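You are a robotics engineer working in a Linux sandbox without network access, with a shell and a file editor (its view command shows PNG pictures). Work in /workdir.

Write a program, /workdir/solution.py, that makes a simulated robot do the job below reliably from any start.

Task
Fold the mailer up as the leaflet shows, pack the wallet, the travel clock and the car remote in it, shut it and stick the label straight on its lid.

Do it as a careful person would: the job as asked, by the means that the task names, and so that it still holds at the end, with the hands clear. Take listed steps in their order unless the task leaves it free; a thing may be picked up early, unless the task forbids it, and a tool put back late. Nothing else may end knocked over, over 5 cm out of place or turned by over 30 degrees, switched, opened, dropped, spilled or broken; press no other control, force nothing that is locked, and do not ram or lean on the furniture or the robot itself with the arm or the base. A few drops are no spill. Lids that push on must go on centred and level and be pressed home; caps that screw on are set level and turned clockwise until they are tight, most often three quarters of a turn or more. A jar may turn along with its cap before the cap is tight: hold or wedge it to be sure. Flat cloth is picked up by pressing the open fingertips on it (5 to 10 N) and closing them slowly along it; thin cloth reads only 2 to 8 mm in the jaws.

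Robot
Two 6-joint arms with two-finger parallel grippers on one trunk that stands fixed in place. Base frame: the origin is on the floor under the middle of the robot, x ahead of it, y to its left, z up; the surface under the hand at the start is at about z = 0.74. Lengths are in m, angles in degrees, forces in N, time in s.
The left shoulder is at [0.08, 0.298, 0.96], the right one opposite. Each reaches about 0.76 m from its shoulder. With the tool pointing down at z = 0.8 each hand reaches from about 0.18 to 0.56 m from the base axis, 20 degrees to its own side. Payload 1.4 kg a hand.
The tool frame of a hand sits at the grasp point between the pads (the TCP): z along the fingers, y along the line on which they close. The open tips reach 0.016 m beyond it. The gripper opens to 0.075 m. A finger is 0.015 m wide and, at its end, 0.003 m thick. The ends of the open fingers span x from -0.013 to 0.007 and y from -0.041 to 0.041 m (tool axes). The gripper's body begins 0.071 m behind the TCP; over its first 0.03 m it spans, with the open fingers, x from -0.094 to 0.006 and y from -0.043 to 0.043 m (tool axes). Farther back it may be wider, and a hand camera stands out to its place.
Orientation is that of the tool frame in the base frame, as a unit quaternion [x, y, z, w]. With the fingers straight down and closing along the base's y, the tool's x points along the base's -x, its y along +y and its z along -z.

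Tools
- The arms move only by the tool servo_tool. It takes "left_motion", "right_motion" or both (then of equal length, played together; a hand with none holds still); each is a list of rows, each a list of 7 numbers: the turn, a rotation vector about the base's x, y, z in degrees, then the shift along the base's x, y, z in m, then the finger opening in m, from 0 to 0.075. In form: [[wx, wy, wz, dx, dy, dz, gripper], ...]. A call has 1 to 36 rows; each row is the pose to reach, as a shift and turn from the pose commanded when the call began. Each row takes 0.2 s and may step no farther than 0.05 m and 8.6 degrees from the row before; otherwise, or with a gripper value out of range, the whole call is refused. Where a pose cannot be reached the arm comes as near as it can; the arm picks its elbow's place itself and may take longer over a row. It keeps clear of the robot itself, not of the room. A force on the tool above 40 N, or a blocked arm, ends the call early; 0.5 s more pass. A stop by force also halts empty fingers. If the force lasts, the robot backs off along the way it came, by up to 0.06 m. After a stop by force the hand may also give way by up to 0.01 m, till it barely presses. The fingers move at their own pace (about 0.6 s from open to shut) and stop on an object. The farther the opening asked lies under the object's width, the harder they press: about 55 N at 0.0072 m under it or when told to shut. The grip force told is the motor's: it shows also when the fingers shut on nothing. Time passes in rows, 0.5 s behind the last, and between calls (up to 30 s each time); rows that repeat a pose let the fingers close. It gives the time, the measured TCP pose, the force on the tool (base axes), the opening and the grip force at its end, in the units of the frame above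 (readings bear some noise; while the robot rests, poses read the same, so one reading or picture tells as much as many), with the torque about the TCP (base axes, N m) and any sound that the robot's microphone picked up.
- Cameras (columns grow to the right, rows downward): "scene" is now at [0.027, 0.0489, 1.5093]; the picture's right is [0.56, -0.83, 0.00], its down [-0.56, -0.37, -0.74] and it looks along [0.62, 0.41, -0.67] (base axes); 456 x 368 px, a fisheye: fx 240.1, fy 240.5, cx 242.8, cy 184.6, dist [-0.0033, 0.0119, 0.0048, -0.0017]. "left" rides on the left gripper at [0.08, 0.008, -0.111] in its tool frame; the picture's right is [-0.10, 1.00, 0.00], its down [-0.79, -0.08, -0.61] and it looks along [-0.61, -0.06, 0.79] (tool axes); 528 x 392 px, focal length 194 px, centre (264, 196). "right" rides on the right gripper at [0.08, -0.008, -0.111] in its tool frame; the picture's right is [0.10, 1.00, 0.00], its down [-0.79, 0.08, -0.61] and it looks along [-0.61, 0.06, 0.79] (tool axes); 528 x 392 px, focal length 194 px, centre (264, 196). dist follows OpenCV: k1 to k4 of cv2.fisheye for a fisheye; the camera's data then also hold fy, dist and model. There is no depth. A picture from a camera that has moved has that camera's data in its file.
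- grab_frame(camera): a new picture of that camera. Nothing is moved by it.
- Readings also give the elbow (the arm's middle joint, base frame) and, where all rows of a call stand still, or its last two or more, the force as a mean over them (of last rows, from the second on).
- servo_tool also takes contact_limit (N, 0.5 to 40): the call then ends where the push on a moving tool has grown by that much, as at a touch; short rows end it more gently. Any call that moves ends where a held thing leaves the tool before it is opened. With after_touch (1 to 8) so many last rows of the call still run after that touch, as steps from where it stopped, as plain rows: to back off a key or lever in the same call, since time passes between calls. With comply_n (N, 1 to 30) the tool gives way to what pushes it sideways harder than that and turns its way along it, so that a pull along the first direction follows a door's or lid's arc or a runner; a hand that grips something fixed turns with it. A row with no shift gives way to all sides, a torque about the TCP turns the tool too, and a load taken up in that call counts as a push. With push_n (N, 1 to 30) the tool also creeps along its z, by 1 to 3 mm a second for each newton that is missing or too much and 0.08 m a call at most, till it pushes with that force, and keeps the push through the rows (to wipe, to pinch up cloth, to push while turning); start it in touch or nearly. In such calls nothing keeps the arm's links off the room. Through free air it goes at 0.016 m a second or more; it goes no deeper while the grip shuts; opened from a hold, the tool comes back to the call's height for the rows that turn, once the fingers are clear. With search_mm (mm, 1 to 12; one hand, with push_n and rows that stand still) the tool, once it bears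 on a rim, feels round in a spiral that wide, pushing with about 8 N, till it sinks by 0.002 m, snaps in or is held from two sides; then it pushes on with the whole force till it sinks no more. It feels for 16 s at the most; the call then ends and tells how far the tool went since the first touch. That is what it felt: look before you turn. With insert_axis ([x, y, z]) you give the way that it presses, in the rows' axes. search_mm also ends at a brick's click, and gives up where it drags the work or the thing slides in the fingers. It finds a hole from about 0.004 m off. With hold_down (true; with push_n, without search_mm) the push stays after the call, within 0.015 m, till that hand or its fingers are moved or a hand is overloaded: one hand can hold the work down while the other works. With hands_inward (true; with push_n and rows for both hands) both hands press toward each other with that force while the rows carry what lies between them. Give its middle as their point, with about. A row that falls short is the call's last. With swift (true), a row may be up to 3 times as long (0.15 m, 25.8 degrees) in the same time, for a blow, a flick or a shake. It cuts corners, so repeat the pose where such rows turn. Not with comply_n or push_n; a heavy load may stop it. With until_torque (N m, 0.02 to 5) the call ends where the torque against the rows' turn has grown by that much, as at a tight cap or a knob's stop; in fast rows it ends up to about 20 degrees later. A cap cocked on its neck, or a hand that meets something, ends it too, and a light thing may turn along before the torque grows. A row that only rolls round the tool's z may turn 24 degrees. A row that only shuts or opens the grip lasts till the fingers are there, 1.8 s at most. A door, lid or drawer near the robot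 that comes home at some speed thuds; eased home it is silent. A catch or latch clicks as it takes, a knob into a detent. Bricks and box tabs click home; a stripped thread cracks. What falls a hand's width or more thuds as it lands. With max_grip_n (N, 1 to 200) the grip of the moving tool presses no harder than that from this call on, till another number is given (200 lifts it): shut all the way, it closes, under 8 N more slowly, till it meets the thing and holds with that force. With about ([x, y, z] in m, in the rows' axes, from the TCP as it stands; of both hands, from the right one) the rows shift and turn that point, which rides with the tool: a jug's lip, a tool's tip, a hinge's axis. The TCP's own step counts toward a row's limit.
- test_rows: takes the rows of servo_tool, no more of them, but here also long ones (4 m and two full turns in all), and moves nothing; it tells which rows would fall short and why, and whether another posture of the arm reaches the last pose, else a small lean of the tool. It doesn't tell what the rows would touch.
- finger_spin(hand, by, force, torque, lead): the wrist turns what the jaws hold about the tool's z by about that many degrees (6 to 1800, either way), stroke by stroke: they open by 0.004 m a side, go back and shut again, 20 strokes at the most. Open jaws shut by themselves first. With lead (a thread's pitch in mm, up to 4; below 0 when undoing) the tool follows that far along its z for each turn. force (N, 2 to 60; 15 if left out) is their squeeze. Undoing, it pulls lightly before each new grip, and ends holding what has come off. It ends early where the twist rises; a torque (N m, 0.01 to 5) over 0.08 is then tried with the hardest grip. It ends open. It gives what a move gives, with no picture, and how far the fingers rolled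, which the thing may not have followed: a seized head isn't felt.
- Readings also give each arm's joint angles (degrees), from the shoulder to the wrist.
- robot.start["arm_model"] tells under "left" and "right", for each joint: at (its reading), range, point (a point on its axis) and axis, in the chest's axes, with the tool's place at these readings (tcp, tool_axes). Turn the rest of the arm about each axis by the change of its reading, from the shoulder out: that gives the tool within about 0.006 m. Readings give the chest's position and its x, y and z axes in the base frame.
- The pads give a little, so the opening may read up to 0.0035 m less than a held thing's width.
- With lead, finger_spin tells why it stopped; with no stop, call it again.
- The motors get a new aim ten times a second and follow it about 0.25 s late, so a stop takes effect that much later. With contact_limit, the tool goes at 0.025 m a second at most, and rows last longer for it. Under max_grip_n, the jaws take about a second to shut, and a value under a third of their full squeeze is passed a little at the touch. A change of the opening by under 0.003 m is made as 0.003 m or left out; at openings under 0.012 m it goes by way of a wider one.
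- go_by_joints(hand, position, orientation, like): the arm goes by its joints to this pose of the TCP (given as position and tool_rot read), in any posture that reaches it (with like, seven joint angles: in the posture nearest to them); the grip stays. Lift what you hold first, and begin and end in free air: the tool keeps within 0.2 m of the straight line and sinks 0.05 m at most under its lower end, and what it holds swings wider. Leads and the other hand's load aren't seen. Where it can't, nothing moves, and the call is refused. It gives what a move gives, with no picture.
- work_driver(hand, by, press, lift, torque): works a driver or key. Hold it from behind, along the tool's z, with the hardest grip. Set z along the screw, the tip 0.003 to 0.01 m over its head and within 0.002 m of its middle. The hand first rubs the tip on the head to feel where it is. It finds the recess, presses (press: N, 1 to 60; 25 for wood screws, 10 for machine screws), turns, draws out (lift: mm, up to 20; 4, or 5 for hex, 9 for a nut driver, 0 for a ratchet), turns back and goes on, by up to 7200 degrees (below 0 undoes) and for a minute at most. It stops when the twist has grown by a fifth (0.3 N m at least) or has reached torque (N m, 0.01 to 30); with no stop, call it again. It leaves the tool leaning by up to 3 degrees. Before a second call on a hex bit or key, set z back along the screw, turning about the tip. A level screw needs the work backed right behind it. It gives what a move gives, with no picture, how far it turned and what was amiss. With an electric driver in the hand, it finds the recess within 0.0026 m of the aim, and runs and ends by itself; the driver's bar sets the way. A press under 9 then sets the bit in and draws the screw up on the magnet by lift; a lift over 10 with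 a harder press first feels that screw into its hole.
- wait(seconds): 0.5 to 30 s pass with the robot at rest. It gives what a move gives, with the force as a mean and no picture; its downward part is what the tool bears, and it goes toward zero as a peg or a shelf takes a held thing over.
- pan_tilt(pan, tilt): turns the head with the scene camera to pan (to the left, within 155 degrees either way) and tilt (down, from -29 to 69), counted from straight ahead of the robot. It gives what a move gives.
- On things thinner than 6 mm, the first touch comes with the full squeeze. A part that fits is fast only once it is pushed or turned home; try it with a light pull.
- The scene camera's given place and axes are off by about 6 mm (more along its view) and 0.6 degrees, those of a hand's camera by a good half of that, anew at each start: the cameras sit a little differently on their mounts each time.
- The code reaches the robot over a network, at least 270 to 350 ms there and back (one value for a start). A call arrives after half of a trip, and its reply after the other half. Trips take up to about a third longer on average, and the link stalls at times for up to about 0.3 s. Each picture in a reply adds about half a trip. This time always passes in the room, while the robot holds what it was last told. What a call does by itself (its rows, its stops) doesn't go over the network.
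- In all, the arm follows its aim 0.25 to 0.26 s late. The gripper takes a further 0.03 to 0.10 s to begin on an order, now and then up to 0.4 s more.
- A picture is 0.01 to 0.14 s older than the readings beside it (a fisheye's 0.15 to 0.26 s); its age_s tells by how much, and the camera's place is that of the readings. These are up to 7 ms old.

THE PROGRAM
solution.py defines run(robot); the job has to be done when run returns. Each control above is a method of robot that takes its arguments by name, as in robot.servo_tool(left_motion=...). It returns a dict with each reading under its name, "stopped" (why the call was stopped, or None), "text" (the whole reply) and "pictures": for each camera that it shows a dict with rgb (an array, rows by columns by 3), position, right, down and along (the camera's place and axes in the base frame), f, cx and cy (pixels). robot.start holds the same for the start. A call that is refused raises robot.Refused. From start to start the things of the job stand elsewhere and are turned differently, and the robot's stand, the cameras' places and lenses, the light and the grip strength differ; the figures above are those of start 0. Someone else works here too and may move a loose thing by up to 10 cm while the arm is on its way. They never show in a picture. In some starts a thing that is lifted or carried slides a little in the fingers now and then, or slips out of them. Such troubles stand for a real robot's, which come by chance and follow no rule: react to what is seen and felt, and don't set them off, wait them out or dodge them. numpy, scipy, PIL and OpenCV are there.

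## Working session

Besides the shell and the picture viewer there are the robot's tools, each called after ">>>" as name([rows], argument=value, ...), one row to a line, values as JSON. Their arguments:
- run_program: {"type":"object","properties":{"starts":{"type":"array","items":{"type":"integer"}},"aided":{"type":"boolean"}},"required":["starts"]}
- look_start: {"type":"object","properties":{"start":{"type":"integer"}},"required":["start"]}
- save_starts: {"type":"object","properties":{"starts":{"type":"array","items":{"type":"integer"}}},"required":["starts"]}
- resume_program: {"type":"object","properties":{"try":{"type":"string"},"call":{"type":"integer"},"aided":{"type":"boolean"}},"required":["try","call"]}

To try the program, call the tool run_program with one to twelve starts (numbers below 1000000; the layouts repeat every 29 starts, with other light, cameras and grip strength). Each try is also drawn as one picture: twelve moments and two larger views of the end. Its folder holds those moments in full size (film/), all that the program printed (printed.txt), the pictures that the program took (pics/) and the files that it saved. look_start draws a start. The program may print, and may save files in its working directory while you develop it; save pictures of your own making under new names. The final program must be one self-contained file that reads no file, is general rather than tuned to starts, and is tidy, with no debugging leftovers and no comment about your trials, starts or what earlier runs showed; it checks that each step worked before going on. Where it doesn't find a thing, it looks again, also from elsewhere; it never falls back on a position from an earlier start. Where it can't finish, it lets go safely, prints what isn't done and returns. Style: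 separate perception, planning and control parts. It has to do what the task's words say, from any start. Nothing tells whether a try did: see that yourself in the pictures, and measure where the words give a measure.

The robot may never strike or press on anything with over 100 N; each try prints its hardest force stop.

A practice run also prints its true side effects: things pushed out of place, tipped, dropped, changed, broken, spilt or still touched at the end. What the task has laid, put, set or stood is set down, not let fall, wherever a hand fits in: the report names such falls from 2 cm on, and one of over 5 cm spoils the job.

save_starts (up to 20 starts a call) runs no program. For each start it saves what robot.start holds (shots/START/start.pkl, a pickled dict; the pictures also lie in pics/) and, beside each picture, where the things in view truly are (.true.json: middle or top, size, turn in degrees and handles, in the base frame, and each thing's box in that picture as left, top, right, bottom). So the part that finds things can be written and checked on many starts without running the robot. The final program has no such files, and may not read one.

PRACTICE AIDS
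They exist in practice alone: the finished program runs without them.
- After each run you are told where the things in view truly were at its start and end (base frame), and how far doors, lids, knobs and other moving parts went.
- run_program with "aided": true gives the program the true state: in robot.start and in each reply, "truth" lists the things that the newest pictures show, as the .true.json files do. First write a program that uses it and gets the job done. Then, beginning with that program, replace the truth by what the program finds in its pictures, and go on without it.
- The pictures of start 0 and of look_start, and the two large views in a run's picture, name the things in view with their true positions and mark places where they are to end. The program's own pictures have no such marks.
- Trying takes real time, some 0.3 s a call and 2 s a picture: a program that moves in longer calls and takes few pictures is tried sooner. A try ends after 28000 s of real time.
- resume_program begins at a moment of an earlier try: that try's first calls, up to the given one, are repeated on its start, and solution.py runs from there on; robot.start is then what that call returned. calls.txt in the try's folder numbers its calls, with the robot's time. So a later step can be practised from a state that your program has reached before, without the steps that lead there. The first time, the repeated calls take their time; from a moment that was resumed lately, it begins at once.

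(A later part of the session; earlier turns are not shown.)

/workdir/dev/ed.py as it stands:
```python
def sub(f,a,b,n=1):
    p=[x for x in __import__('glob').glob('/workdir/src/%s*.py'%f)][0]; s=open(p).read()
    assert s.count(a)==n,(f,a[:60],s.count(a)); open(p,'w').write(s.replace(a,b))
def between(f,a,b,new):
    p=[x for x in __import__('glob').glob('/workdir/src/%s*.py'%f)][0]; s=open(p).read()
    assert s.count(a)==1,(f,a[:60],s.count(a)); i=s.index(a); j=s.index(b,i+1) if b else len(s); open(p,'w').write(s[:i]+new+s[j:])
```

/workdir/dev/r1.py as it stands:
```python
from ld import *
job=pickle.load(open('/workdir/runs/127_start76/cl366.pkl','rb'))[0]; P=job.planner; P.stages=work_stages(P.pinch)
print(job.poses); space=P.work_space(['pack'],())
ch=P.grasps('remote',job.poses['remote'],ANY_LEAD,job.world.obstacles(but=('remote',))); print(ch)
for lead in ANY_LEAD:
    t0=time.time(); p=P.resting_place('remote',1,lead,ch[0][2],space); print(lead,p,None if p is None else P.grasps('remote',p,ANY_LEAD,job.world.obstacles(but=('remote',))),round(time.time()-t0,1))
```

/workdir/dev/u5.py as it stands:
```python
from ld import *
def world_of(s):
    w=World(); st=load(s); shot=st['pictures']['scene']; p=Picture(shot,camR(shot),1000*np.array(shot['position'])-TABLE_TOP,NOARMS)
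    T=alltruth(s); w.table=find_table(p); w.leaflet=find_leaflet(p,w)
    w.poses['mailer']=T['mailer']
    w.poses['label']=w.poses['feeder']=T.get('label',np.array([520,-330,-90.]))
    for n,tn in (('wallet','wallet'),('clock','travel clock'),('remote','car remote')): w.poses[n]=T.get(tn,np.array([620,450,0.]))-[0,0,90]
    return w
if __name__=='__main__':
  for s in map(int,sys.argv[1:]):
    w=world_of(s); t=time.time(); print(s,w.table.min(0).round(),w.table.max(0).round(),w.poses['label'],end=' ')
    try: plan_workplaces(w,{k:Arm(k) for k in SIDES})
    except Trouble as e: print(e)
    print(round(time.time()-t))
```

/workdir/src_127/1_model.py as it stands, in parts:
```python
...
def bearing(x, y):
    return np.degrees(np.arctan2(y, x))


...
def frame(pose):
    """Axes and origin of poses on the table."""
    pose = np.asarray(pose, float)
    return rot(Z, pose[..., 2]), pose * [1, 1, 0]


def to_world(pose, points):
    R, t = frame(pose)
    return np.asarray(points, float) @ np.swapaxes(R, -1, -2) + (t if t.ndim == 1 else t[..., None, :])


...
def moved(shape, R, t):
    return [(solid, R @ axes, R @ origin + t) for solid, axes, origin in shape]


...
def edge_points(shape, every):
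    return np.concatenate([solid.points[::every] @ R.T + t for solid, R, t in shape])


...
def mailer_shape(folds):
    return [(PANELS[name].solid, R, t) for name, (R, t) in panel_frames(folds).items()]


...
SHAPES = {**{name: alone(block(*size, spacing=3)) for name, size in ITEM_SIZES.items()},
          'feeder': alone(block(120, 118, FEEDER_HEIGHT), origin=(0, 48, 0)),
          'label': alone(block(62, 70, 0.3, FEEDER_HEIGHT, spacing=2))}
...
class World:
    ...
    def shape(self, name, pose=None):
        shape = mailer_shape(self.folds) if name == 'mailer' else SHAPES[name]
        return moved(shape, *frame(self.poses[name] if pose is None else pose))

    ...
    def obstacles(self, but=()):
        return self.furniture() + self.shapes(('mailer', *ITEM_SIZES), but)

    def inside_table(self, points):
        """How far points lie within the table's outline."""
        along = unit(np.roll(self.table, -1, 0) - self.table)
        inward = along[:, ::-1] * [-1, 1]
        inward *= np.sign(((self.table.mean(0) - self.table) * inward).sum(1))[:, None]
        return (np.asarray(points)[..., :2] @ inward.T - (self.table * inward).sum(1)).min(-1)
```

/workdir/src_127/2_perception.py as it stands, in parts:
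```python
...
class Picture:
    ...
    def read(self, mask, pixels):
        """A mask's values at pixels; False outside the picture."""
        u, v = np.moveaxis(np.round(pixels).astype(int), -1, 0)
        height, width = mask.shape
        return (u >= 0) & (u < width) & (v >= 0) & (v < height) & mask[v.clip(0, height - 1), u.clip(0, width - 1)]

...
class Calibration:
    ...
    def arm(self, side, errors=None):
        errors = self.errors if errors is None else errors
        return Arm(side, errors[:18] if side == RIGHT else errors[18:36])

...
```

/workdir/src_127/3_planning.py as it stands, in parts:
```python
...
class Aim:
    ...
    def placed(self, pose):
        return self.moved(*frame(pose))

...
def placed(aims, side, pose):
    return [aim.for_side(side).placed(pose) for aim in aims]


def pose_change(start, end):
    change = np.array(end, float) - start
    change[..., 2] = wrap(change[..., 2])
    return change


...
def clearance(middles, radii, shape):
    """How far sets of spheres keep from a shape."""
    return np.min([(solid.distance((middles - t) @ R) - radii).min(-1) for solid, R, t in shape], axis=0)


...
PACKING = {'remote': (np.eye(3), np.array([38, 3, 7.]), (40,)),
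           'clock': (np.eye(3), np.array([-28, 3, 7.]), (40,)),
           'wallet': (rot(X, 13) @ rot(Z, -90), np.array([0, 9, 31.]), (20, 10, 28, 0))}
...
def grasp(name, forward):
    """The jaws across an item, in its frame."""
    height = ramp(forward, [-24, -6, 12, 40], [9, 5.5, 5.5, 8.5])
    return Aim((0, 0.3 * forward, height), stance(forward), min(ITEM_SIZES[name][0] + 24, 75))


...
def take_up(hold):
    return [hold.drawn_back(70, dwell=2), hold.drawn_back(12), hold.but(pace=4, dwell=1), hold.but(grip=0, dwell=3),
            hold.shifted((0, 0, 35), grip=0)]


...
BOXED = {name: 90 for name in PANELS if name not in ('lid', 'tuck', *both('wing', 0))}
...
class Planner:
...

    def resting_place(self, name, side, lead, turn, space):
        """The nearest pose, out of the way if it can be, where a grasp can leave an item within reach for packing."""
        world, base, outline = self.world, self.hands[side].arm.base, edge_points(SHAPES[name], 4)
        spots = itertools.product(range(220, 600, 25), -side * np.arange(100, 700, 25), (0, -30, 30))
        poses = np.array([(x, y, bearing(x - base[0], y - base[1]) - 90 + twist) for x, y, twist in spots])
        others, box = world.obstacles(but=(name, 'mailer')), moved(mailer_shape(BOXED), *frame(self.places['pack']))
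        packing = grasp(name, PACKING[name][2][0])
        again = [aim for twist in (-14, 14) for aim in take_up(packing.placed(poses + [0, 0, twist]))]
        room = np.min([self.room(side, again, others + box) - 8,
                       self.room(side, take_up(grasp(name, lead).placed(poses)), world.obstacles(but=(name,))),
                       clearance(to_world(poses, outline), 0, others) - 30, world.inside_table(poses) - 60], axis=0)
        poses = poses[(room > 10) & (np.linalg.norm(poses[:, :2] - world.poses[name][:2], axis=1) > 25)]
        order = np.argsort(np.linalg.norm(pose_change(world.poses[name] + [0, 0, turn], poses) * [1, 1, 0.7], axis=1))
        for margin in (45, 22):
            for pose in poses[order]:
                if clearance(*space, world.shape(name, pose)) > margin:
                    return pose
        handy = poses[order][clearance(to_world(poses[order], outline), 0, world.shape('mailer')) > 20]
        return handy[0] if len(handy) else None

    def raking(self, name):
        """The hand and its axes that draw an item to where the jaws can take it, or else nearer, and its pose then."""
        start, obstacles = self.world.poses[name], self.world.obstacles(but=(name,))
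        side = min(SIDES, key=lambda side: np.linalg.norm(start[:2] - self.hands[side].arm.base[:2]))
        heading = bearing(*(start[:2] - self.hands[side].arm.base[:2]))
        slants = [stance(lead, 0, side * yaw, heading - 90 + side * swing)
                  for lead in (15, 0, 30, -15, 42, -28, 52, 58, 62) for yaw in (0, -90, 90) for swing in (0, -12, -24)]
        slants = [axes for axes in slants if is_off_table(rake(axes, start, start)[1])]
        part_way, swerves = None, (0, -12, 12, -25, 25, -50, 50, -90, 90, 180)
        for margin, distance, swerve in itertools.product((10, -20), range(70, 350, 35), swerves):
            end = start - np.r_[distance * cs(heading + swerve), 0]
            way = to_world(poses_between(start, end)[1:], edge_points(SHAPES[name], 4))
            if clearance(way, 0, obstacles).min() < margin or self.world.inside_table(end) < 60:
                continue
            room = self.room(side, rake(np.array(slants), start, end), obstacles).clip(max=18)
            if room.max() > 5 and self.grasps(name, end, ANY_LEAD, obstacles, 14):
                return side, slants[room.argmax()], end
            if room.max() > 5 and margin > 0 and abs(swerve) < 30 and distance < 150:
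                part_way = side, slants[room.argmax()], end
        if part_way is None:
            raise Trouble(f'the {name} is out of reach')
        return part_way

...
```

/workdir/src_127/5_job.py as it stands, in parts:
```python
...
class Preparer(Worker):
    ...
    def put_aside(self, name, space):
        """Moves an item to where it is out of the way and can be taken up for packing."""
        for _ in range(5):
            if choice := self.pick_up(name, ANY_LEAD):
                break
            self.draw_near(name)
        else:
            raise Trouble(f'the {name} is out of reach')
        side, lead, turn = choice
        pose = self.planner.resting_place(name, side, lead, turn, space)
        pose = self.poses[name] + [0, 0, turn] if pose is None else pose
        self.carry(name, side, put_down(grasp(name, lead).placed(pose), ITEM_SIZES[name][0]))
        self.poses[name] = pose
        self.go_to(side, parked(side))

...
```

```bash
cd /workdir; cat > /tmp/e.py <<'E'
exec(open('/workdir/dev/ed.py').read())
between(3,"    def resting_place(self","    def raking(self",'''    def resting_poses(self, name, side, lead):
        """Where a grasp can leave an item within reach of the grasp that packs it, or else of one more like that."""
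        world, base, outline = self.world, self.hands[side].arm.base, edge_points(SHAPES[name], 4)
        spots = itertools.product(range(220, 600, 25), -side * np.arange(100, 700, 25), (0, -30, 30))
        poses = np.array([(x, y, bearing(x - base[0], y - base[1]) - 90 + twist) for x, y, twist in spots])
        others, box = world.obstacles(but=(name, 'mailer')), moved(mailer_shape(BOXED), *frame(self.places['pack']))
        room = np.min([self.room(side, take_up(grasp(name, lead).placed(poses)), world.obstacles(but=(name,))),
                       clearance(to_world(poses, outline), 0, others) - 30, world.inside_table(poses) - 60], axis=0)
        poses = poses[(room > 10) & (np.linalg.norm(poses[:, :2] - world.poses[name][:2], axis=1) > 25)]
        for later in (PACKING[name][2][0], 10, -12) if len(poses) else ():
            again = [aim for twist in (-14, 14) for aim in take_up(grasp(name, later).placed(poses + [0, 0, twist]))]
            if (handy := self.room(side, again, others + box) > 18).any():
                return poses[handy]
        return poses

    def resting_place(self, name, side, lead, turn, space):
        """The nearest resting pose, out of the way if it can be; where there is none, the one that the item had."""
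        start, poses = self.world.poses[name] + [0, 0, turn], self.resting_poses(name, side, lead)
        poses = poses[np.argsort(np.linalg.norm(pose_change(start, poses) * [1, 1, 0.7], axis=1))]
        blank = edge_points(self.world.shape('mailer'), 2), 0
        for balls, margin in ((space, 45), (space, 22), (blank, 20)):
            for pose in poses:
                if clearance(*balls, self.world.shape(name, pose)) > margin:
                    return pose
        return start

''')
sub(5,'''        pose = self.poses[name] + [0, 0, turn] if pose is None else pose
''','')
E
python /tmp/e.py; cd dev; python r1.py
```

```text
{'mailer': array([422.41,  35.1 , -90.47]), 'label': array([ 379.04, -276.73,  -89.36]), 'feeder': array([ 379.04, -276.73,  -89.36]), 'wallet': array([326.95, 560.8 , -55.02]), 'clock': array([353.46, 443.12,  57.7 ]), 'remote': array([ 236.32, -196.02,   29.66])}
[(1, -24, 180), (1, -12, 180)]
20 [ 345.   -450.   -147.43] [(1, 20, 0), (1, 30, 0), (1, 10, 0), (1, 40, 0), (1, 0, 0), (1, -12, 0)] 1.7
30 [ 345.   -450.   -147.43] [(1, 20, 0), (1, 30, 0), (1, 10, 0), (1, 40, 0), (1, 0, 0), (1, -12, 0)] 1.7
10 [ 345.   -450.   -147.43] [(1, 20, 0), (1, 30, 0), (1, 10, 0), (1, 40, 0), (1, 0, 0), (1, -12, 0)] 1.6
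40 [ 345.   -450.   -147.43] [(1, 20, 0), (1, 30, 0), (1, 10, 0), (1, 40, 0), (1, 0, 0), (1, -12, 0)] 1.6
0 [ 345.   -450.   -147.43] [(1, 20, 0), (1, 30, 0), (1, 10, 0), (1, 40, 0), (1, 0, 0), (1, -12, 0)] 1.6
-12 [ 345.   -450.   -147.43] [(1, 20, 0), (1, 30, 0), (1, 10, 0), (1, 40, 0), (1, 0, 0), (1, -12, 0)] 1.5
-24 [ 270.   -125.    -21.39] [(1, 20, 0), (1, 10, 0), (1, 30, 0), (-1, 20, 180), (-1, 30, 180), (-1, 10, 180), (-1, 40, 180), (1, 0, 0), (1, 40, 0), (1, -12, 0), (1, -24, 0), (-1, 0, 180)] 1.6
```

```bash
cd /workdir; wc -l src/*.py; awk 'length>120{print FILENAME": "FNR}' src/*.py; cat dev/mk.sh; nproc
```

```text
   346 src/1_model.py
   479 src/2_perception.py
   825 src/3_planning.py
   250 src/4_control.py
   540 src/5_job.py
  2440 total
#!/bin/bash
# dev build: mk.sh "devrun arguments" [extra file]
cd /workdir
{ cat src/[0-9]*.py; echo; echo "import sys,time,pickle; sys.path.insert(0,'/workdir/dev'); import wrap as W; np.set_printoptions(suppress=True,precision=2,linewidth=400); cv2.setNumThreads(1)"
  echo "import types; _m=types.ModuleType('sol'); _m.__dict__.update(globals()); sys.modules['sol']=_m"
  echo "for _v in list(globals().values()):"; echo "    if isinstance(_v,type) and _v.__module__==__name__: _v.__module__='sol'"
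  cat dev/devrun.py; [ -n "$2" ] && cat $2; echo "def run(robot): devrun(robot,$1)"; } > solution.py
python -m py_compile solution.py
2
```

```bash
cd /workdir; cat src/5_job.py
```

```text
# ======================================================================================================================
# The job
# ======================================================================================================================

class Worker:
    """What all steps share: doing manoeuvres on the mailer, looking at it and trying again."""

    def __init__(self, robot):
        self.world = World()
        self.rig = Rig(robot, self.world)
        self.hands, self.poses, self.folds = self.rig.hands, self.world.poses, self.world.folds
        self.eyes = Eyes(self.rig, self.world)
        self.planner = Planner(self.world, self.hands)
        self.holds = {}                     # for each hand that holds the mailer, the mailer's pose as that hand has it

    def go_on(self, plans):
        plans = {side: placed(aims, side, self.holds.get(side, self.poses['mailer'])) for side, aims in plans.items()}
        if len(plans) == 1:
            self.rig.follow(*plans.popitem())
        else:
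            self.rig.move(plans)

    def do(self, plans):
        for side, aims in plans.items():
            self.rig.travel(side, aims[0].for_side(side).placed(self.poses['mailer']))
        self.go_on({side: aims[1:] for side, aims in plans.items()})

    def hold(self, plans):
        self.do(plans)
        self.holds.update({side: self.poses['mailer'] for side in plans})

    def release(self, plans):
        self.go_on({side: aims[-2::-1] for side, aims in plans.items()})
        for side in plans:
            del self.holds[side]

    def let_go(self, side, hold, folds):
        """Ends a hold, after which some folds are expected to spring to other angles, and looks."""
        if side in self.holds:
            self.release({side: hold})
            self.folds.update(folds)
            self.look()

    def slide(self, holds, stage):
        """The hands that hold the mailer at these waypoints take it to its place for a stage."""
        if not self.planner.is_placed(stage):
            for side in set(SIDES) - set(holds):
                self.go_to(side, parked(side))
            start = self.poses['mailer']
            route = poses_between(start, start + pose_change(start, self.planner.places[stage]))
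            self.rig.move({side: [aim.for_side(side).placed(pose) for pose in route] for side, aim in holds.items()})
            self.poses['mailer'] = route[-1]
            self.holds.update({side: route[-1] for side in holds})

    def go_to(self, side, aim):
        if np.linalg.norm(self.hands[side].aim.tool[1] - aim.tool[1]) > 25:
            self.rig.travel(side, aim)

    def park(self):
        for side in SIDES:
            self.go_to(side, parked(side))

    def look(self, scans=None):
        """Measures the mailer with all cameras, if need be again with the free hands out of the way."""
        for where, least in ((self.planner.watch_point, 0.6), (parked, 0.6), (self.planner.watch_point, 0.45)):
            for side in SIDES:
                if side not in self.holds:
                    self.go_to(side, where(side))
            if self.eyes.track_mailer(self.eyes.pictures('scene', *SIDES), scans or {}, least):
                return
        raise Trouble('the mailer is not to be made out')

    def back_off(self):
        """Gets the hands free of what they touch, last the one that holds the mailer."""
        for side in sorted(SIDES, key=lambda side: side in self.holds):
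            hand = self.hands[side]
            middles, radii = hand.spheres()
            room = min(clearance(middles, radii, self.world.obstacles()), (middles[:, 2] - radii).min())
            if hand.adrift or len(hand.load) or room < 10:
                with contextlib.suppress(Trouble):
                    self.rig.withdraw(side)
        self.holds.clear()

    def attempt(self, step, *arguments):
        """Does a step, and gets the hands free if it is interrupted. Tells whether it ran through."""
        try:
            step(*arguments)
            return True
        except Trouble as trouble:
            print(f'Interrupted: {trouble}.')
            self.back_off()
            return False

    def insist(self, step):
        """Does a step, and if it breaks down takes it up once more from what the cameras show."""
        if not self.attempt(step):
            if self.planner.places:
                self.look()
            step()

    def until(self, done, step, check, failure, tries=4):
        """Repeats a step, which is told how often it has been tried, and a check, till it has worked."""
        for count in range(tries):
            if done():
                return
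            self.attempt(step, count)
            check()
        if not done():
            raise Trouble(failure)

    def crease(self, name, least, step, scan, tries=4):
        """Repeats a step till a fold stands at an angle at least."""
        def check():
            self.world.loose.add(name)
            self.look({name: scan})

        self.until(lambda: self.folds[name] >= least, step, check, f'the {name} panel does not stay folded', tries)


class Preparer(Worker):
    """Finding the things, making room and bringing the blank to where it is folded."""

    HEAD_POSES = ((0, 60), (25, 52), (-25, 52))

    def survey(self):
        self.park()
        self.rig.turn_head(*self.HEAD_POSES[0])
        picture, = self.eyes.pictures('scene')
        self.world.table = find_table(picture)
        self.world.leaflet = find_leaflet(picture, self.world)
        self.look_round('mailer', self.eyes.find_blank, picture)
        self.locate_feeder(picture)
        self.locate(*ITEM_SIZES)

    def look_round(self, name, find, picture):
        """Finds a thing in the picture, or else in new ones with the head turned. One that got hidden is not lost."""
        found = find(picture)
        if found is None:
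            self.park()
            for head in self.HEAD_POSES:
                self.rig.turn_head(*head)
                if (found := find(*self.eyes.pictures('scene'))) is not None:
                    break
            self.rig.turn_head(*self.HEAD_POSES[0])
        if found is not None:
            self.poses[name] = found
        elif name not in self.poses:
            raise Trouble(f'the {name} is not to be seen')

    def locate(self, *names):
        """Finds items, with the hands out of the way."""
        self.park()
        picture, = self.eyes.pictures('scene')
        for name in names:
            self.look_round(name, partial(self.eyes.find_item, name), picture)

    def locate_feeder(self, picture):
        self.look_round('label', self.eyes.find_feeder, picture)
        self.poses['feeder'] = self.poses['label']

    def calibrate(self):
        """Measures the errors of the arms and the cameras from views of the flat blank."""
        self.eyes.calibration.placings.append(self.poses['mailer'])
        self.eyes.calibrate('scene')
        for side in SIDES:
            seen = 0
            for view in itertools.chain(self.planner.calibration_views(side), self.planner.calibration_views(side, 14)):
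                if not self.attempt(self.rig.travel, side, view):
                    continue
                self.eyes.notice_shift()
                seen += self.eyes.calibrate(side)
                if seen == 8:
                    break
            if seen < 5:
                raise Trouble(f'the {NAME[side]} hand does not see the blank')
            self.go_to(side, parked(side))
        self.eyes.calibrate('scene')
        self.locate_feeder(*self.eyes.pictures('scene'))

    def pick_up(self, name, leads):
        """Takes up an item, if some grasp has room, and gives that grasp."""
        for _ in range(5):
            self.locate(name)
            choices = self.planner.grasps(name, self.poses[name], leads, self.world.obstacles(but=(name,)))
            if not choices:
                return None
            side, lead, turn = choices[0]
            hand, planned = self.hands[side], self.poses[name]
            self.go_to(-side, parked(-side))
            self.rig.travel(side, take_up(grasp(name, lead).placed(planned + [0, 0, turn]))[0])
            seen = self.eyes.close_up(name, side)
            if not seen or np.linalg.norm(pose_change(planned, self.poses[name]) * [1, 1, 2]) > 35:
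                self.go_to(side, parked(side))
                continue
            *close, lift = take_up(grasp(name, lead).placed(self.poses[name] + [0, 0, turn]))
            self.rig.move({side: close})
            if is_gripped(name, hand.width):
                hand.load = load_of(name, lead)
                self.rig.move({side: [lift]})
                return side, lead, turn
            self.rig.withdraw(side)
        raise Trouble(f'the {name} cannot be taken up')

    def carry(self, name, side, aims):
        """Takes the item in a hand to the first waypoint, and sets it down by the others."""
        hand = self.hands[side]
        self.rig.travel(side, aims[0], but=(name,), pace=25)
        if not is_gripped(name, hand.width):
            raise Trouble(f'the {name} has slipped out of the jaws')
        hand.load = NOTHING
        self.rig.move({side: aims[1:]})

    def draw_near(self, name):
        """Rakes in an item that no grasp can get at."""
        side, axes, end = self.planner.raking(name)
        planned = self.poses[name]
        self.rig.travel(side, rake(axes, planned, end)[0].but(dwell=2))
        if self.eyes.close_up(name, side):
            self.rig.move({side: rake(axes, self.poses[name], end)})
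            self.poses[name] = end
        self.go_to(side, parked(side))

    def put_aside(self, name, space):
        """Moves an item to where it is out of the way and can be taken up for packing."""
        for _ in range(5):
            if choice := self.pick_up(name, ANY_LEAD):
                break
            self.draw_near(name)
        else:
            raise Trouble(f'the {name} is out of reach')
        side, lead, turn = choice
        pose = self.planner.resting_place(name, side, lead, turn, space)
        self.carry(name, side, put_down(grasp(name, lead).placed(pose), ITEM_SIZES[name][0]))
        self.poses[name] = pose
        self.go_to(side, parked(side))

    def clear_the_way(self, stage, route=()):
        """Puts aside the items that lie in the way of the work from a stage on, and of the blank's route."""
        stages = list(self.planner.stages)
        space = self.planner.work_space(stages[stages.index(stage):], route)
        self.locate(*ITEM_SIZES)
        for name in sorted(ITEM_SIZES, key=lambda name: -abs(self.poses[name][1])):
            self.until(lambda: clearance(*space, self.world.shape(name)) > 14, lambda _: self.put_aside(name, space),
                       lambda: self.locate(name), f'the {name} lies in the way')

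    def fetch_far_items(self):
        """Brings in what is beyond the jaws' reach, while the box is not yet in the way of that."""
        self.locate(*ITEM_SIZES)
        for name in ITEM_SIZES:
            if not self.planner.grasps(name, self.poses[name], ANY_LEAD, self.world.furniture()):
                space = self.planner.work_space(self.planner.stages, self.planner.blank_route())
                self.attempt(self.put_aside, name, space)

    def place_blank(self):
        def stroke(_):
            route = self.planner.blank_route()
            self.clear_the_way('prise', route)
            plans, end = self.planner.drag_stroke(route)
            for side, aims in plans.items():
                self.rig.travel(side, aims[0])
            self.rig.move({side: aims[1:] for side, aims in plans.items()})
            self.poses['mailer'] = end

        self.planner.plan_places()
        self.fetch_far_items()
        self.until(partial(self.planner.is_placed, 'prise'), stroke, self.look, 'the blank is not in its place', 12)


class Job(Preparer):
    """The steps of the leaflet."""

    def raise_inner_walls(self):
        """They are the handles by which the blank is held."""
        def prise(side, attempt):
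            hold = {-side: hold_far_outer_wall(16 + 2 * attempt)}
            self.hold(hold)
            self.do({side: prise_inner_wall(8 + 1.2 * attempt)})
            self.release(hold)

        self.clear_the_way('prise')
        self.look()
        for side in SIDES:
            self.crease(part(side, 'inner'), 30, lambda attempt: prise(side, attempt), range(0, 75, 4), 5)

    def take_inner_walls(self, stage):
        """Both hands hold the blank by the upright inner walls, at its place for a stage."""
        self.go_on({side: [on_inner_wall(90, press=2)] for side in self.holds})
        self.hold({side: hold_inner_wall(self.folds[part(side, 'inner')]) for side in SIDES if side not in self.holds})
        self.slide({side: on_inner_wall(90, press=1) for side in SIDES}, stage)

    def anchor_blank(self, upright=90):
        """The right hand alone goes on holding the blank down, which would otherwise rock back on its lid."""
        self.go_on({RIGHT: [on_inner_wall(ANCHORED, press=2), on_inner_wall(ANCHORED, press=12, dwell=1)]})
        self.release({LEFT: hold_inner_wall(50, upright)})
        self.folds['right inner'] = ANCHORED

    def break_long_creases(self):
        def tilt(wall):
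            lead = TILTS[wall][1]
            self.take_inner_walls(wall)
            for side in SIDES:
                self.go_on({side: regrip_inner_wall(0, lead)})
            self.go_on({side: tilt_base(wall) for side in SIDES})
            for side in SIDES:
                self.go_on({side: regrip_inner_wall(lead, 0)})
            self.anchor_blank()

        def move(_):
            self.take_inner_walls('walls')
            self.anchor_blank()

        self.clear_the_way('front')
        self.look()
        for wall in TILTS:
            self.crease(wall, 20, lambda _: tilt(wall), range(0, 60, 4))
        self.until(lambda: self.planner.is_placed('walls'), move, self.look, 'the blank does not get to its place')

    def raise_long_walls(self):
        def push(manoeuvre, wall, count):
            if RIGHT not in self.holds:
                self.hold({side: hold_inner_wall(self.folds[part(side, 'inner')], ANCHORED) for side in SIDES})
                self.slide({side: on_inner_wall(ANCHORED, press=1) for side in SIDES}, 'walls')
                self.anchor_blank(ANCHORED)
                self.look()
            self.do({LEFT: manoeuvre(self.folds[wall], 149 + min(count, 2))})

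        self.world.loose.add('lid')
        for manoeuvre, wall in ((push_back_wall, 'back'), (push_front_wall, 'front')):
            self.crease(wall, 75, partial(push, manoeuvre, wall), range(20, 104, 4))
        self.let_go(RIGHT, hold_inner_wall(50, ANCHORED, 12), {'right inner': 52})

    def hold_front(self, side, stage):
        """A hand holds the box by its front wall, at its place for a stage."""
        if side not in self.holds:
            hold = hold_front_wall(self.folds['front'])
            self.hold({side: hold[:-1]})
            self.slide({side: hold_front_wall(90, 1)[-1]}, stage)
            self.go_on({side: hold[-1:]})
            self.folds['front'] = 90
            self.look()

    def under_tuck(self, side, aims):
        """A hand does a manoeuvre while the other holds the box down by the tuck flap."""
        self.hold({-side: hold_tuck(self.folds['back'], self.folds['lid'])})
        self.do({side: aims})
        self.release({-side: hold_tuck()})

    def place_box(self, stage):
        def move(_):
            self.hold_front(LEFT, stage)
            self.release({LEFT: hold_front_wall(90)})

        self.until(lambda: self.planner.is_placed(stage), move, self.look, 'the box does not get to its place')

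    def held(self, side, aims):
        """A hand does a manoeuvre on its side of the box while the other holds the front wall."""
        self.hold_front(-side, NAME[side])
        self.do({side: aims})

    def fold_ears(self, side):
        """Till a side is built, the back wall would give way under its ear, and is held by way of the tuck flap."""
        def back_ear(count):
            if wall_is_free and -side not in self.holds:
                self.hold({-side: hold_tuck(self.folds['back'], self.folds['lid'], 9, 10)})
                self.folds.update({'back': 89, 'lid': 9})
                self.look()
            elif not wall_is_free:
                self.hold_front(-side, NAME[side])
            self.do({side: fold_back_ear(148 + 3 * count)})

        wall_is_free = self.folds[part(-side, 'outer')] < 90
        if wall_is_free:
            self.place_box(NAME[side])
        self.crease(part(side, 'back ear'), 60, back_ear, range(0, 104, 6))
        if wall_is_free:
            self.let_go(-side, hold_tuck(87, 6, 9), {'back': 82, 'lid': 6})
        self.crease(part(side, 'front ear'), 60, lambda count: self.held(side, fold_front_ear(143 + 3 * count)),
                    range(0, 104, 6))

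    def roll_side_in(self, side):
        """Rolls the side wall over the ears and presses it till its tabs click into the base."""
        outer, top, inner = (part(side, name) for name in ('outer', 'top', 'inner'))

        def hoist(_):
            if 2 * self.folds['back'] + self.folds['lid'] > 175:
                self.held(side, push_lid_back(self.folds['back'], self.folds['lid']))
                self.folds['lid'] = -5
            self.held(side, hoist_side(self.folds[inner]))

        def roll(_):
            self.crease(outer, 22, hoist, range(0, 70, 4), 3)
            self.held(side, roll_side() + seat_palm())
            self.folds.update({outer: 55, top: 40, inner: 75})
            hold = hold_front_wall(90)
            if self.folds['back'] < 84:     # the ear of a wall that leans back would prop the roll up
                self.release({-side: hold})
                self.hold({-side: hold_tuck(self.folds['back'], self.folds['lid'])})
                hold = hold_tuck(86, 3)
            for press, gap in zip(np.linspace(30, 36, 9), itertools.cycle((9.4, 9.1, 9.7))):
                if self.rig.clicks == clicks:
                    self.go_on({side: press_roll(press, gap)})
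            self.go_on({side: leave_roll()})
            self.release({-side: hold})

        def check():
            if self.rig.clicks == clicks:
                self.look({outer: range(0, 94, 4), inner: range(40, 110, 4)})

        clicks = self.rig.clicks
        self.until(lambda: self.rig.clicks > clicks, roll, check, f'the {NAME[side]} side does not latch', 3)
        self.world.loose -= {name for name in PANELS if name.startswith(NAME[side])}
        self.folds.update({name: 90 for name in (outer, top, inner, part(side, 'front ear'), part(side, 'back ear'))},
                          front=88, back=87)
        self.look()

    def build_side(self, side):
        if self.folds[part(side, 'outer')] < 90:
            self.clear_the_way(NAME[side])
            self.look()
            self.fold_ears(side)
            self.roll_side_in(side)

    def pack(self, name):
        def put_in(_):
            self.place_box('pack')
            choice = self.pick_up(name, PACKING[name][2])
            if choice:
                side, lead, _ = choice
                self.carry(name, side, [aim.placed(self.poses['mailer']) for aim in put_in_box(name, lead)])
            else:
                self.put_aside(name, self.planner.work_space(['pack'], ()))

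        def check():
            self.look()
            if self.eyes.sees_in_box(name):
                del self.poses[name]

        self.until(lambda: name not in self.poses, put_in, check, f'the {name} does not get into the box', 6)

    def fold_wings(self):
        self.place_box('shut')
        for side in SIDES:
            self.crease(part(side, 'wing'), 76, lambda count: self.under_tuck(side, fold_wing(151 + 4 * count)),
                        range(0, 110, 4))

    def shut_lid(self):
        def close(_):
            self.hold({RIGHT: hold_tuck(self.folds['back'], self.folds['lid'])})
            self.hold({LEFT: hold_wing(self.folds['left wing'])})
            self.go_on({RIGHT: crease_tuck() + fold_tuck()})
            del self.holds[RIGHT]
            self.rig.trim(RIGHT, frame(self.poses['mailer'])[0].T[1:])
            self.go_on({RIGHT: [clasp_lid(0, wider, wider / 14).but(dwell=1) for wider in (36, 28, 20, 15, 10, 5, 0)]})
            self.go_on({LEFT: leave_wing()})
            self.holds.clear()
            self.go_on({RIGHT: lower_lid()})
            self.rig.trim(RIGHT, np.eye(3)[2:])
            self.go_on({RIGHT: press_lid_home()})
            self.folds.update({'lid': 90, 'tuck': 90, **both('wing', 90)})

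        self.crease('lid', 80, close, range(0, 94, 3), 1)

    def take_label(self):
        def peel(_):
            aims = peel_label(self.planner.pinch)
            self.rig.travel(RIGHT, aims[0].placed(self.poses['label']))
            self.eyes.close_up('label', RIGHT)
            self.rig.move({RIGHT: placed(aims, RIGHT, self.poses['label'])})

        def check():
            if not self.eyes.close_up('label', RIGHT):
                del self.poses['label']
                self.hands[RIGHT].load = LABEL_LOAD

        self.until(lambda: 'label' not in self.poses, peel, check, 'the label does not come off its feeder')

    def lay_label(self):
        """One hand lays the label on the lid, and the other pins it there while the first lets go."""
        self.take_label()
        self.do({RIGHT: lay_label(self.planner.pinch)})
        self.hands[RIGHT].load = NOTHING
        self.hold({LEFT: pin_label()})
        self.go_on({RIGHT: leave_label(self.planner.pinch)})
        self.release({LEFT: pin_label()})
        self.look()

    def locate_stuck_label(self):
        for where in (self.planner.watch_point, parked):
            for side in SIDES:
                self.go_to(side, where(side))
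            label = self.eyes.find_stuck_label(self.eyes.pictures('scene', *SIDES))
            if label is not None:
                return label
        raise Trouble('the label is not on the lid')

    def press_label_on(self):
        aims = placed(press_label(), LEFT, self.locate_stuck_label())
        self.go_to(RIGHT, parked(RIGHT))
        self.rig.travel(LEFT, aims[0])
        self.rig.move({LEFT: aims})

    def inspect(self):
        self.look({'lid': range(0, 94, 3)})
        skew = wrap(self.locate_stuck_label()[2] - self.poses['mailer'][2])
        if self.folds['lid'] < 80 or abs(skew) > 6:
            raise Trouble(f'the lid stands at {self.folds["lid"]:.0f} degrees, the label is {skew:.0f} degrees askew')
        print(f'The mailer is packed and shut. Its label lies within {np.ceil(abs(skew)):.0f} degrees of straight.')

    def steps(self):
        return [('find the things', self.survey),
                ('measure the arms', self.calibrate),
                ('lay the blank straight', self.place_blank),
                ('raise the inner walls', self.raise_inner_walls),
                ('break the long creases', self.break_long_creases),
                ('raise the long walls', self.raise_long_walls),
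                *((f'build the {NAME[side]} side', partial(self.build_side, side)) for side in SIDES),
                *((f'pack the {name}', partial(self.pack, name)) for name in PACKING),
                ('fold the wings', self.fold_wings),
                ('shut the lid', self.shut_lid),
                ('lay the label on the lid', self.lay_label),
                ('press the label on', self.press_label_on),
                ('see that the lid is shut and the label straight', self.inspect)]


def run(robot):
    job = Job(robot)
    steps = job.steps()
    try:
        while steps:
            job.insist(steps[0][1])
            del steps[0]
    except Exception as trouble:            # whatever it is, the hands have to let go
        print(f'Giving up: {trouble}. Not done: {", ".join(title for title, _ in steps)}.')
    try:
        job.back_off()
        job.park()
    except (Trouble, robot.Refused) as trouble:
        print(f'The hands are not parked: {trouble}.')
```

```bash
cd /workdir/dev; (NOISE=1 timeout 560 python mock.py 0 1 2 3 4 5 6 7 8 9 10 11 12 13 14 > /tmp/m1.txt 2>&1 &) ; NOISE=1 timeout 560 python mock.py 15 16 17 18 19 20 21 22 23 24 25 26 27 28 > /tmp/m2.txt 2>&1; sleep 5; tail -n 20 /tmp/m1.txt | cut -c1-200; tail -n 20 /tmp/m2.txt | cut -c1-200
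```

```text
22 11/0 88/1 113/7 212/0 355/3 423/0 640/2 820/4 896/1 939/1 980/1 1092/1 1164/0 1212/2 1270/0 1280/0 calls 288 drag rem>[ 398. -300.] rem>[432.  -3.] clo>[432.  63.] wal>[425.  32.]
    (18, -90) {'right': (380, 35, -82), 'left': (380, -5, -98), 'pack': (425, 35, -90), 'shut': (410, -45, -90)} {'lay the label :F5r': 3, 'lay the label :F6r': -7}
The mailer is packed and shut. Its label lies within 0 degrees of straight.
23 11/0 86/1 112/9 212/0 370/3 437/1 655/2 837/4 915/2 958/1 1000/2 1111/1 1183/0 1229/1 1287/0 1297/0 calls 292 drag rem>[555. 332.] rem>[432.  -3.] clo>[432.  63.] wal>[425.  29.]
    (0, 90) {'prise': (365, 95, -90), 'front': (395, 95, -90), 'back': (395, 95, -90), 'walls': (395, 95, -90), 'right': (380, 95, -82), 'left': (380, -5, -98), 'pack': (425, 35, -90), 'shut': (410, 1
The mailer is packed and shut. Its label lies within 0 degrees of straight.
24 8/0 92/1 199/19 298/0 421/1 488/0 705/2 886/4 962/1 1006/2 1053/3 1164/1 1236/0 1281/1 1340/0 1349/0 calls 302 raki clo>[600. 404.] raki rem>[ 475. -297.] drag rem>[432.  -3.] clo>[432.  63.] wal>[
    (0, 90) {'right': (380, 35, -82), 'left': (380, -5, -98), 'pack': (425, 35, -90), 'shut': (410, 15, -90)} {'lay the label :F6r': 3, 'lay the label :F7r': -7}
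The mailer is packed and shut. Its label lies within 0 degrees of straight.
25 9/0 88/1 176/11 275/0 398/1 465/0 683/2 863/4 940/2 985/2 1026/1 1136/1 1208/0 1255/1 1313/0 1323/0 calls 296 rem>[ 348. -455.] drag drag rem>[432.  -3.] clo>[432.  63.] wal>[425.  29.]
    (0, 90) {'right': (380, 35, -82), 'left': (380, -5, -98), 'pack': (425, 35, -90), 'shut': (410, 15, -90)} {'lay the label :F6r': 4, 'lay the label :F7r': -7}
The mailer is packed and shut. Its label lies within 0 degrees of straight.
26 10/0 88/1 155/11 254/0 377/1 444/0 661/2 842/4 918/1 961/1 1002/1 1113/1 1185/0 1231/1 1289/0 1299/0 calls 294 wal>[373. 480.] rem>[ 401. -300.] drag rem>[432.  -3.] clo>[432.  63.] wal>[425.  29.]
    (0, 90) {'right': (380, 35, -82), 'left': (380, -5, -98), 'pack': (425, 35, -90), 'shut': (410, 15, -90)} {'lay the label :F5r': 4, 'lay the label :F6r': -7}
The mailer is packed and shut. Its label lies within 0 degrees of straight.
27 8/0 84/1 191/18 290/0 413/1 480/0 697/2 878/4 954/1 998/1 1040/1 1150/1 1222/0 1268/1 1326/0 1336/0 calls 301 raki clo>[574. 454.] raki rem>[ 480. -294.] drag rem>[432.  -3.] clo>[432.  63.] wal>[4
    (0, 90) {'right': (380, 35, -82), 'left': (380, -5, -98), 'pack': (425, 35, -90), 'shut': (410, 15, -90)} {'lay the label :F5r': 3, 'lay the label :F6r': -7}
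The mailer is packed and shut. Its label lies within 0 degrees of straight.
28 11/0 89/2 159/12 257/0 380/1 448/0 665/2 845/4 923/1 965/0 1011/2 1122/1 1194/0 1240/1 1299/0 1308/0 calls 295 rem>[ 425. -297.] wal>[578. 321.] drag rem>[432.  -3.] clo>[432.  63.] wal>[425.  29.]
    (0, 90) {'right': (380, 35, -82), 'left': (380, -5, -98), 'pack': (425, 35, -90), 'shut': (410, 15, -90)} {'lay the label :F5r': 3, 'lay the label :F6r': -7}
```

```bash
sleep 20; grep -c "packed and shut" /tmp/m1.txt /tmp/m2.txt; grep -i -n "fail\|giving\|Traceback\|Interrupted" /tmp/m1.txt /tmp/m2.txt | cut -c1-200; wc -l /tmp/m1.txt /tmp/m2.txt; pgrep -f mock.py; cd /workdir; cat src/[0-9]*.py > solution.py; python -m py_compile solution.py; python -m pyflakes solution.py; head -n 60 solution.py
```

```text
/tmp/m1.txt:0
/tmp/m2.txt:14
   0 /tmp/m1.txt
  42 /tmp/m2.txt
  42 total
20007
20010
"""Folds the mailer, packs the wallet, the clock and the remote in it, shuts it and sticks the label on its lid.

Lengths are in mm, angles in degrees and forces in N. The world frame is the base frame raised to the table top, and
a pose on the table is (x, y, yaw). The mailer's own frame lies under the middle of its base, with x along its length
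to the right and y toward the lid.

The parts of this file: models, perception, planning, control and the job itself.
"""
import contextlib
import copy
import itertools
import re
from collections import namedtuple
from functools import partial

import cv2
import numpy as np
from scipy.ndimage import map_coordinates
from scipy.sparse.csgraph import dijkstra
from scipy.spatial.distance import cdist
from scipy.spatial.transform import Rotation

X, Y, Z = 0, 1, 2
RIGHT, LEFT = 1, -1
SIDES = (RIGHT, LEFT)
NAME = {RIGHT: 'right', LEFT: 'left'}
TABLE_TOP = np.array([0., 0., 740.])


class Trouble(Exception):
    """A step did not work."""


# ======================================================================================================================
# Models
# ======================================================================================================================

def rot(axis, angle):
    """Rotation matrices about a coordinate axis."""
    cos, sin = cs(angle)
    i, j = (axis + 1) % 3, (axis + 2) % 3
    R = np.zeros(np.shape(angle) + (3, 3))
    R[..., axis, axis] = 1
    R[..., i, i] = R[..., j, j] = cos
    R[..., j, i], R[..., i, j] = sin, -sin
    return R


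def cs(angle):
    return np.array([np.cos(np.radians(angle)), np.sin(np.radians(angle))])


def bearing(x, y):
    return np.degrees(np.arctan2(y, x))


def wrap(angle):
    return (angle + 180) % 360 - 180
python3.13: No module named pyflakes
```

```bash
sleep 60; pgrep -af mock.py; grep -c "packed and shut" /tmp/m1.txt; grep -i -n "fail\|giving\|Traceback\|Interrupted" /tmp/m1.txt | cut -c1-200; wc -l /tmp/m1.txt
```

```text
15
45 /tmp/m1.txt
```

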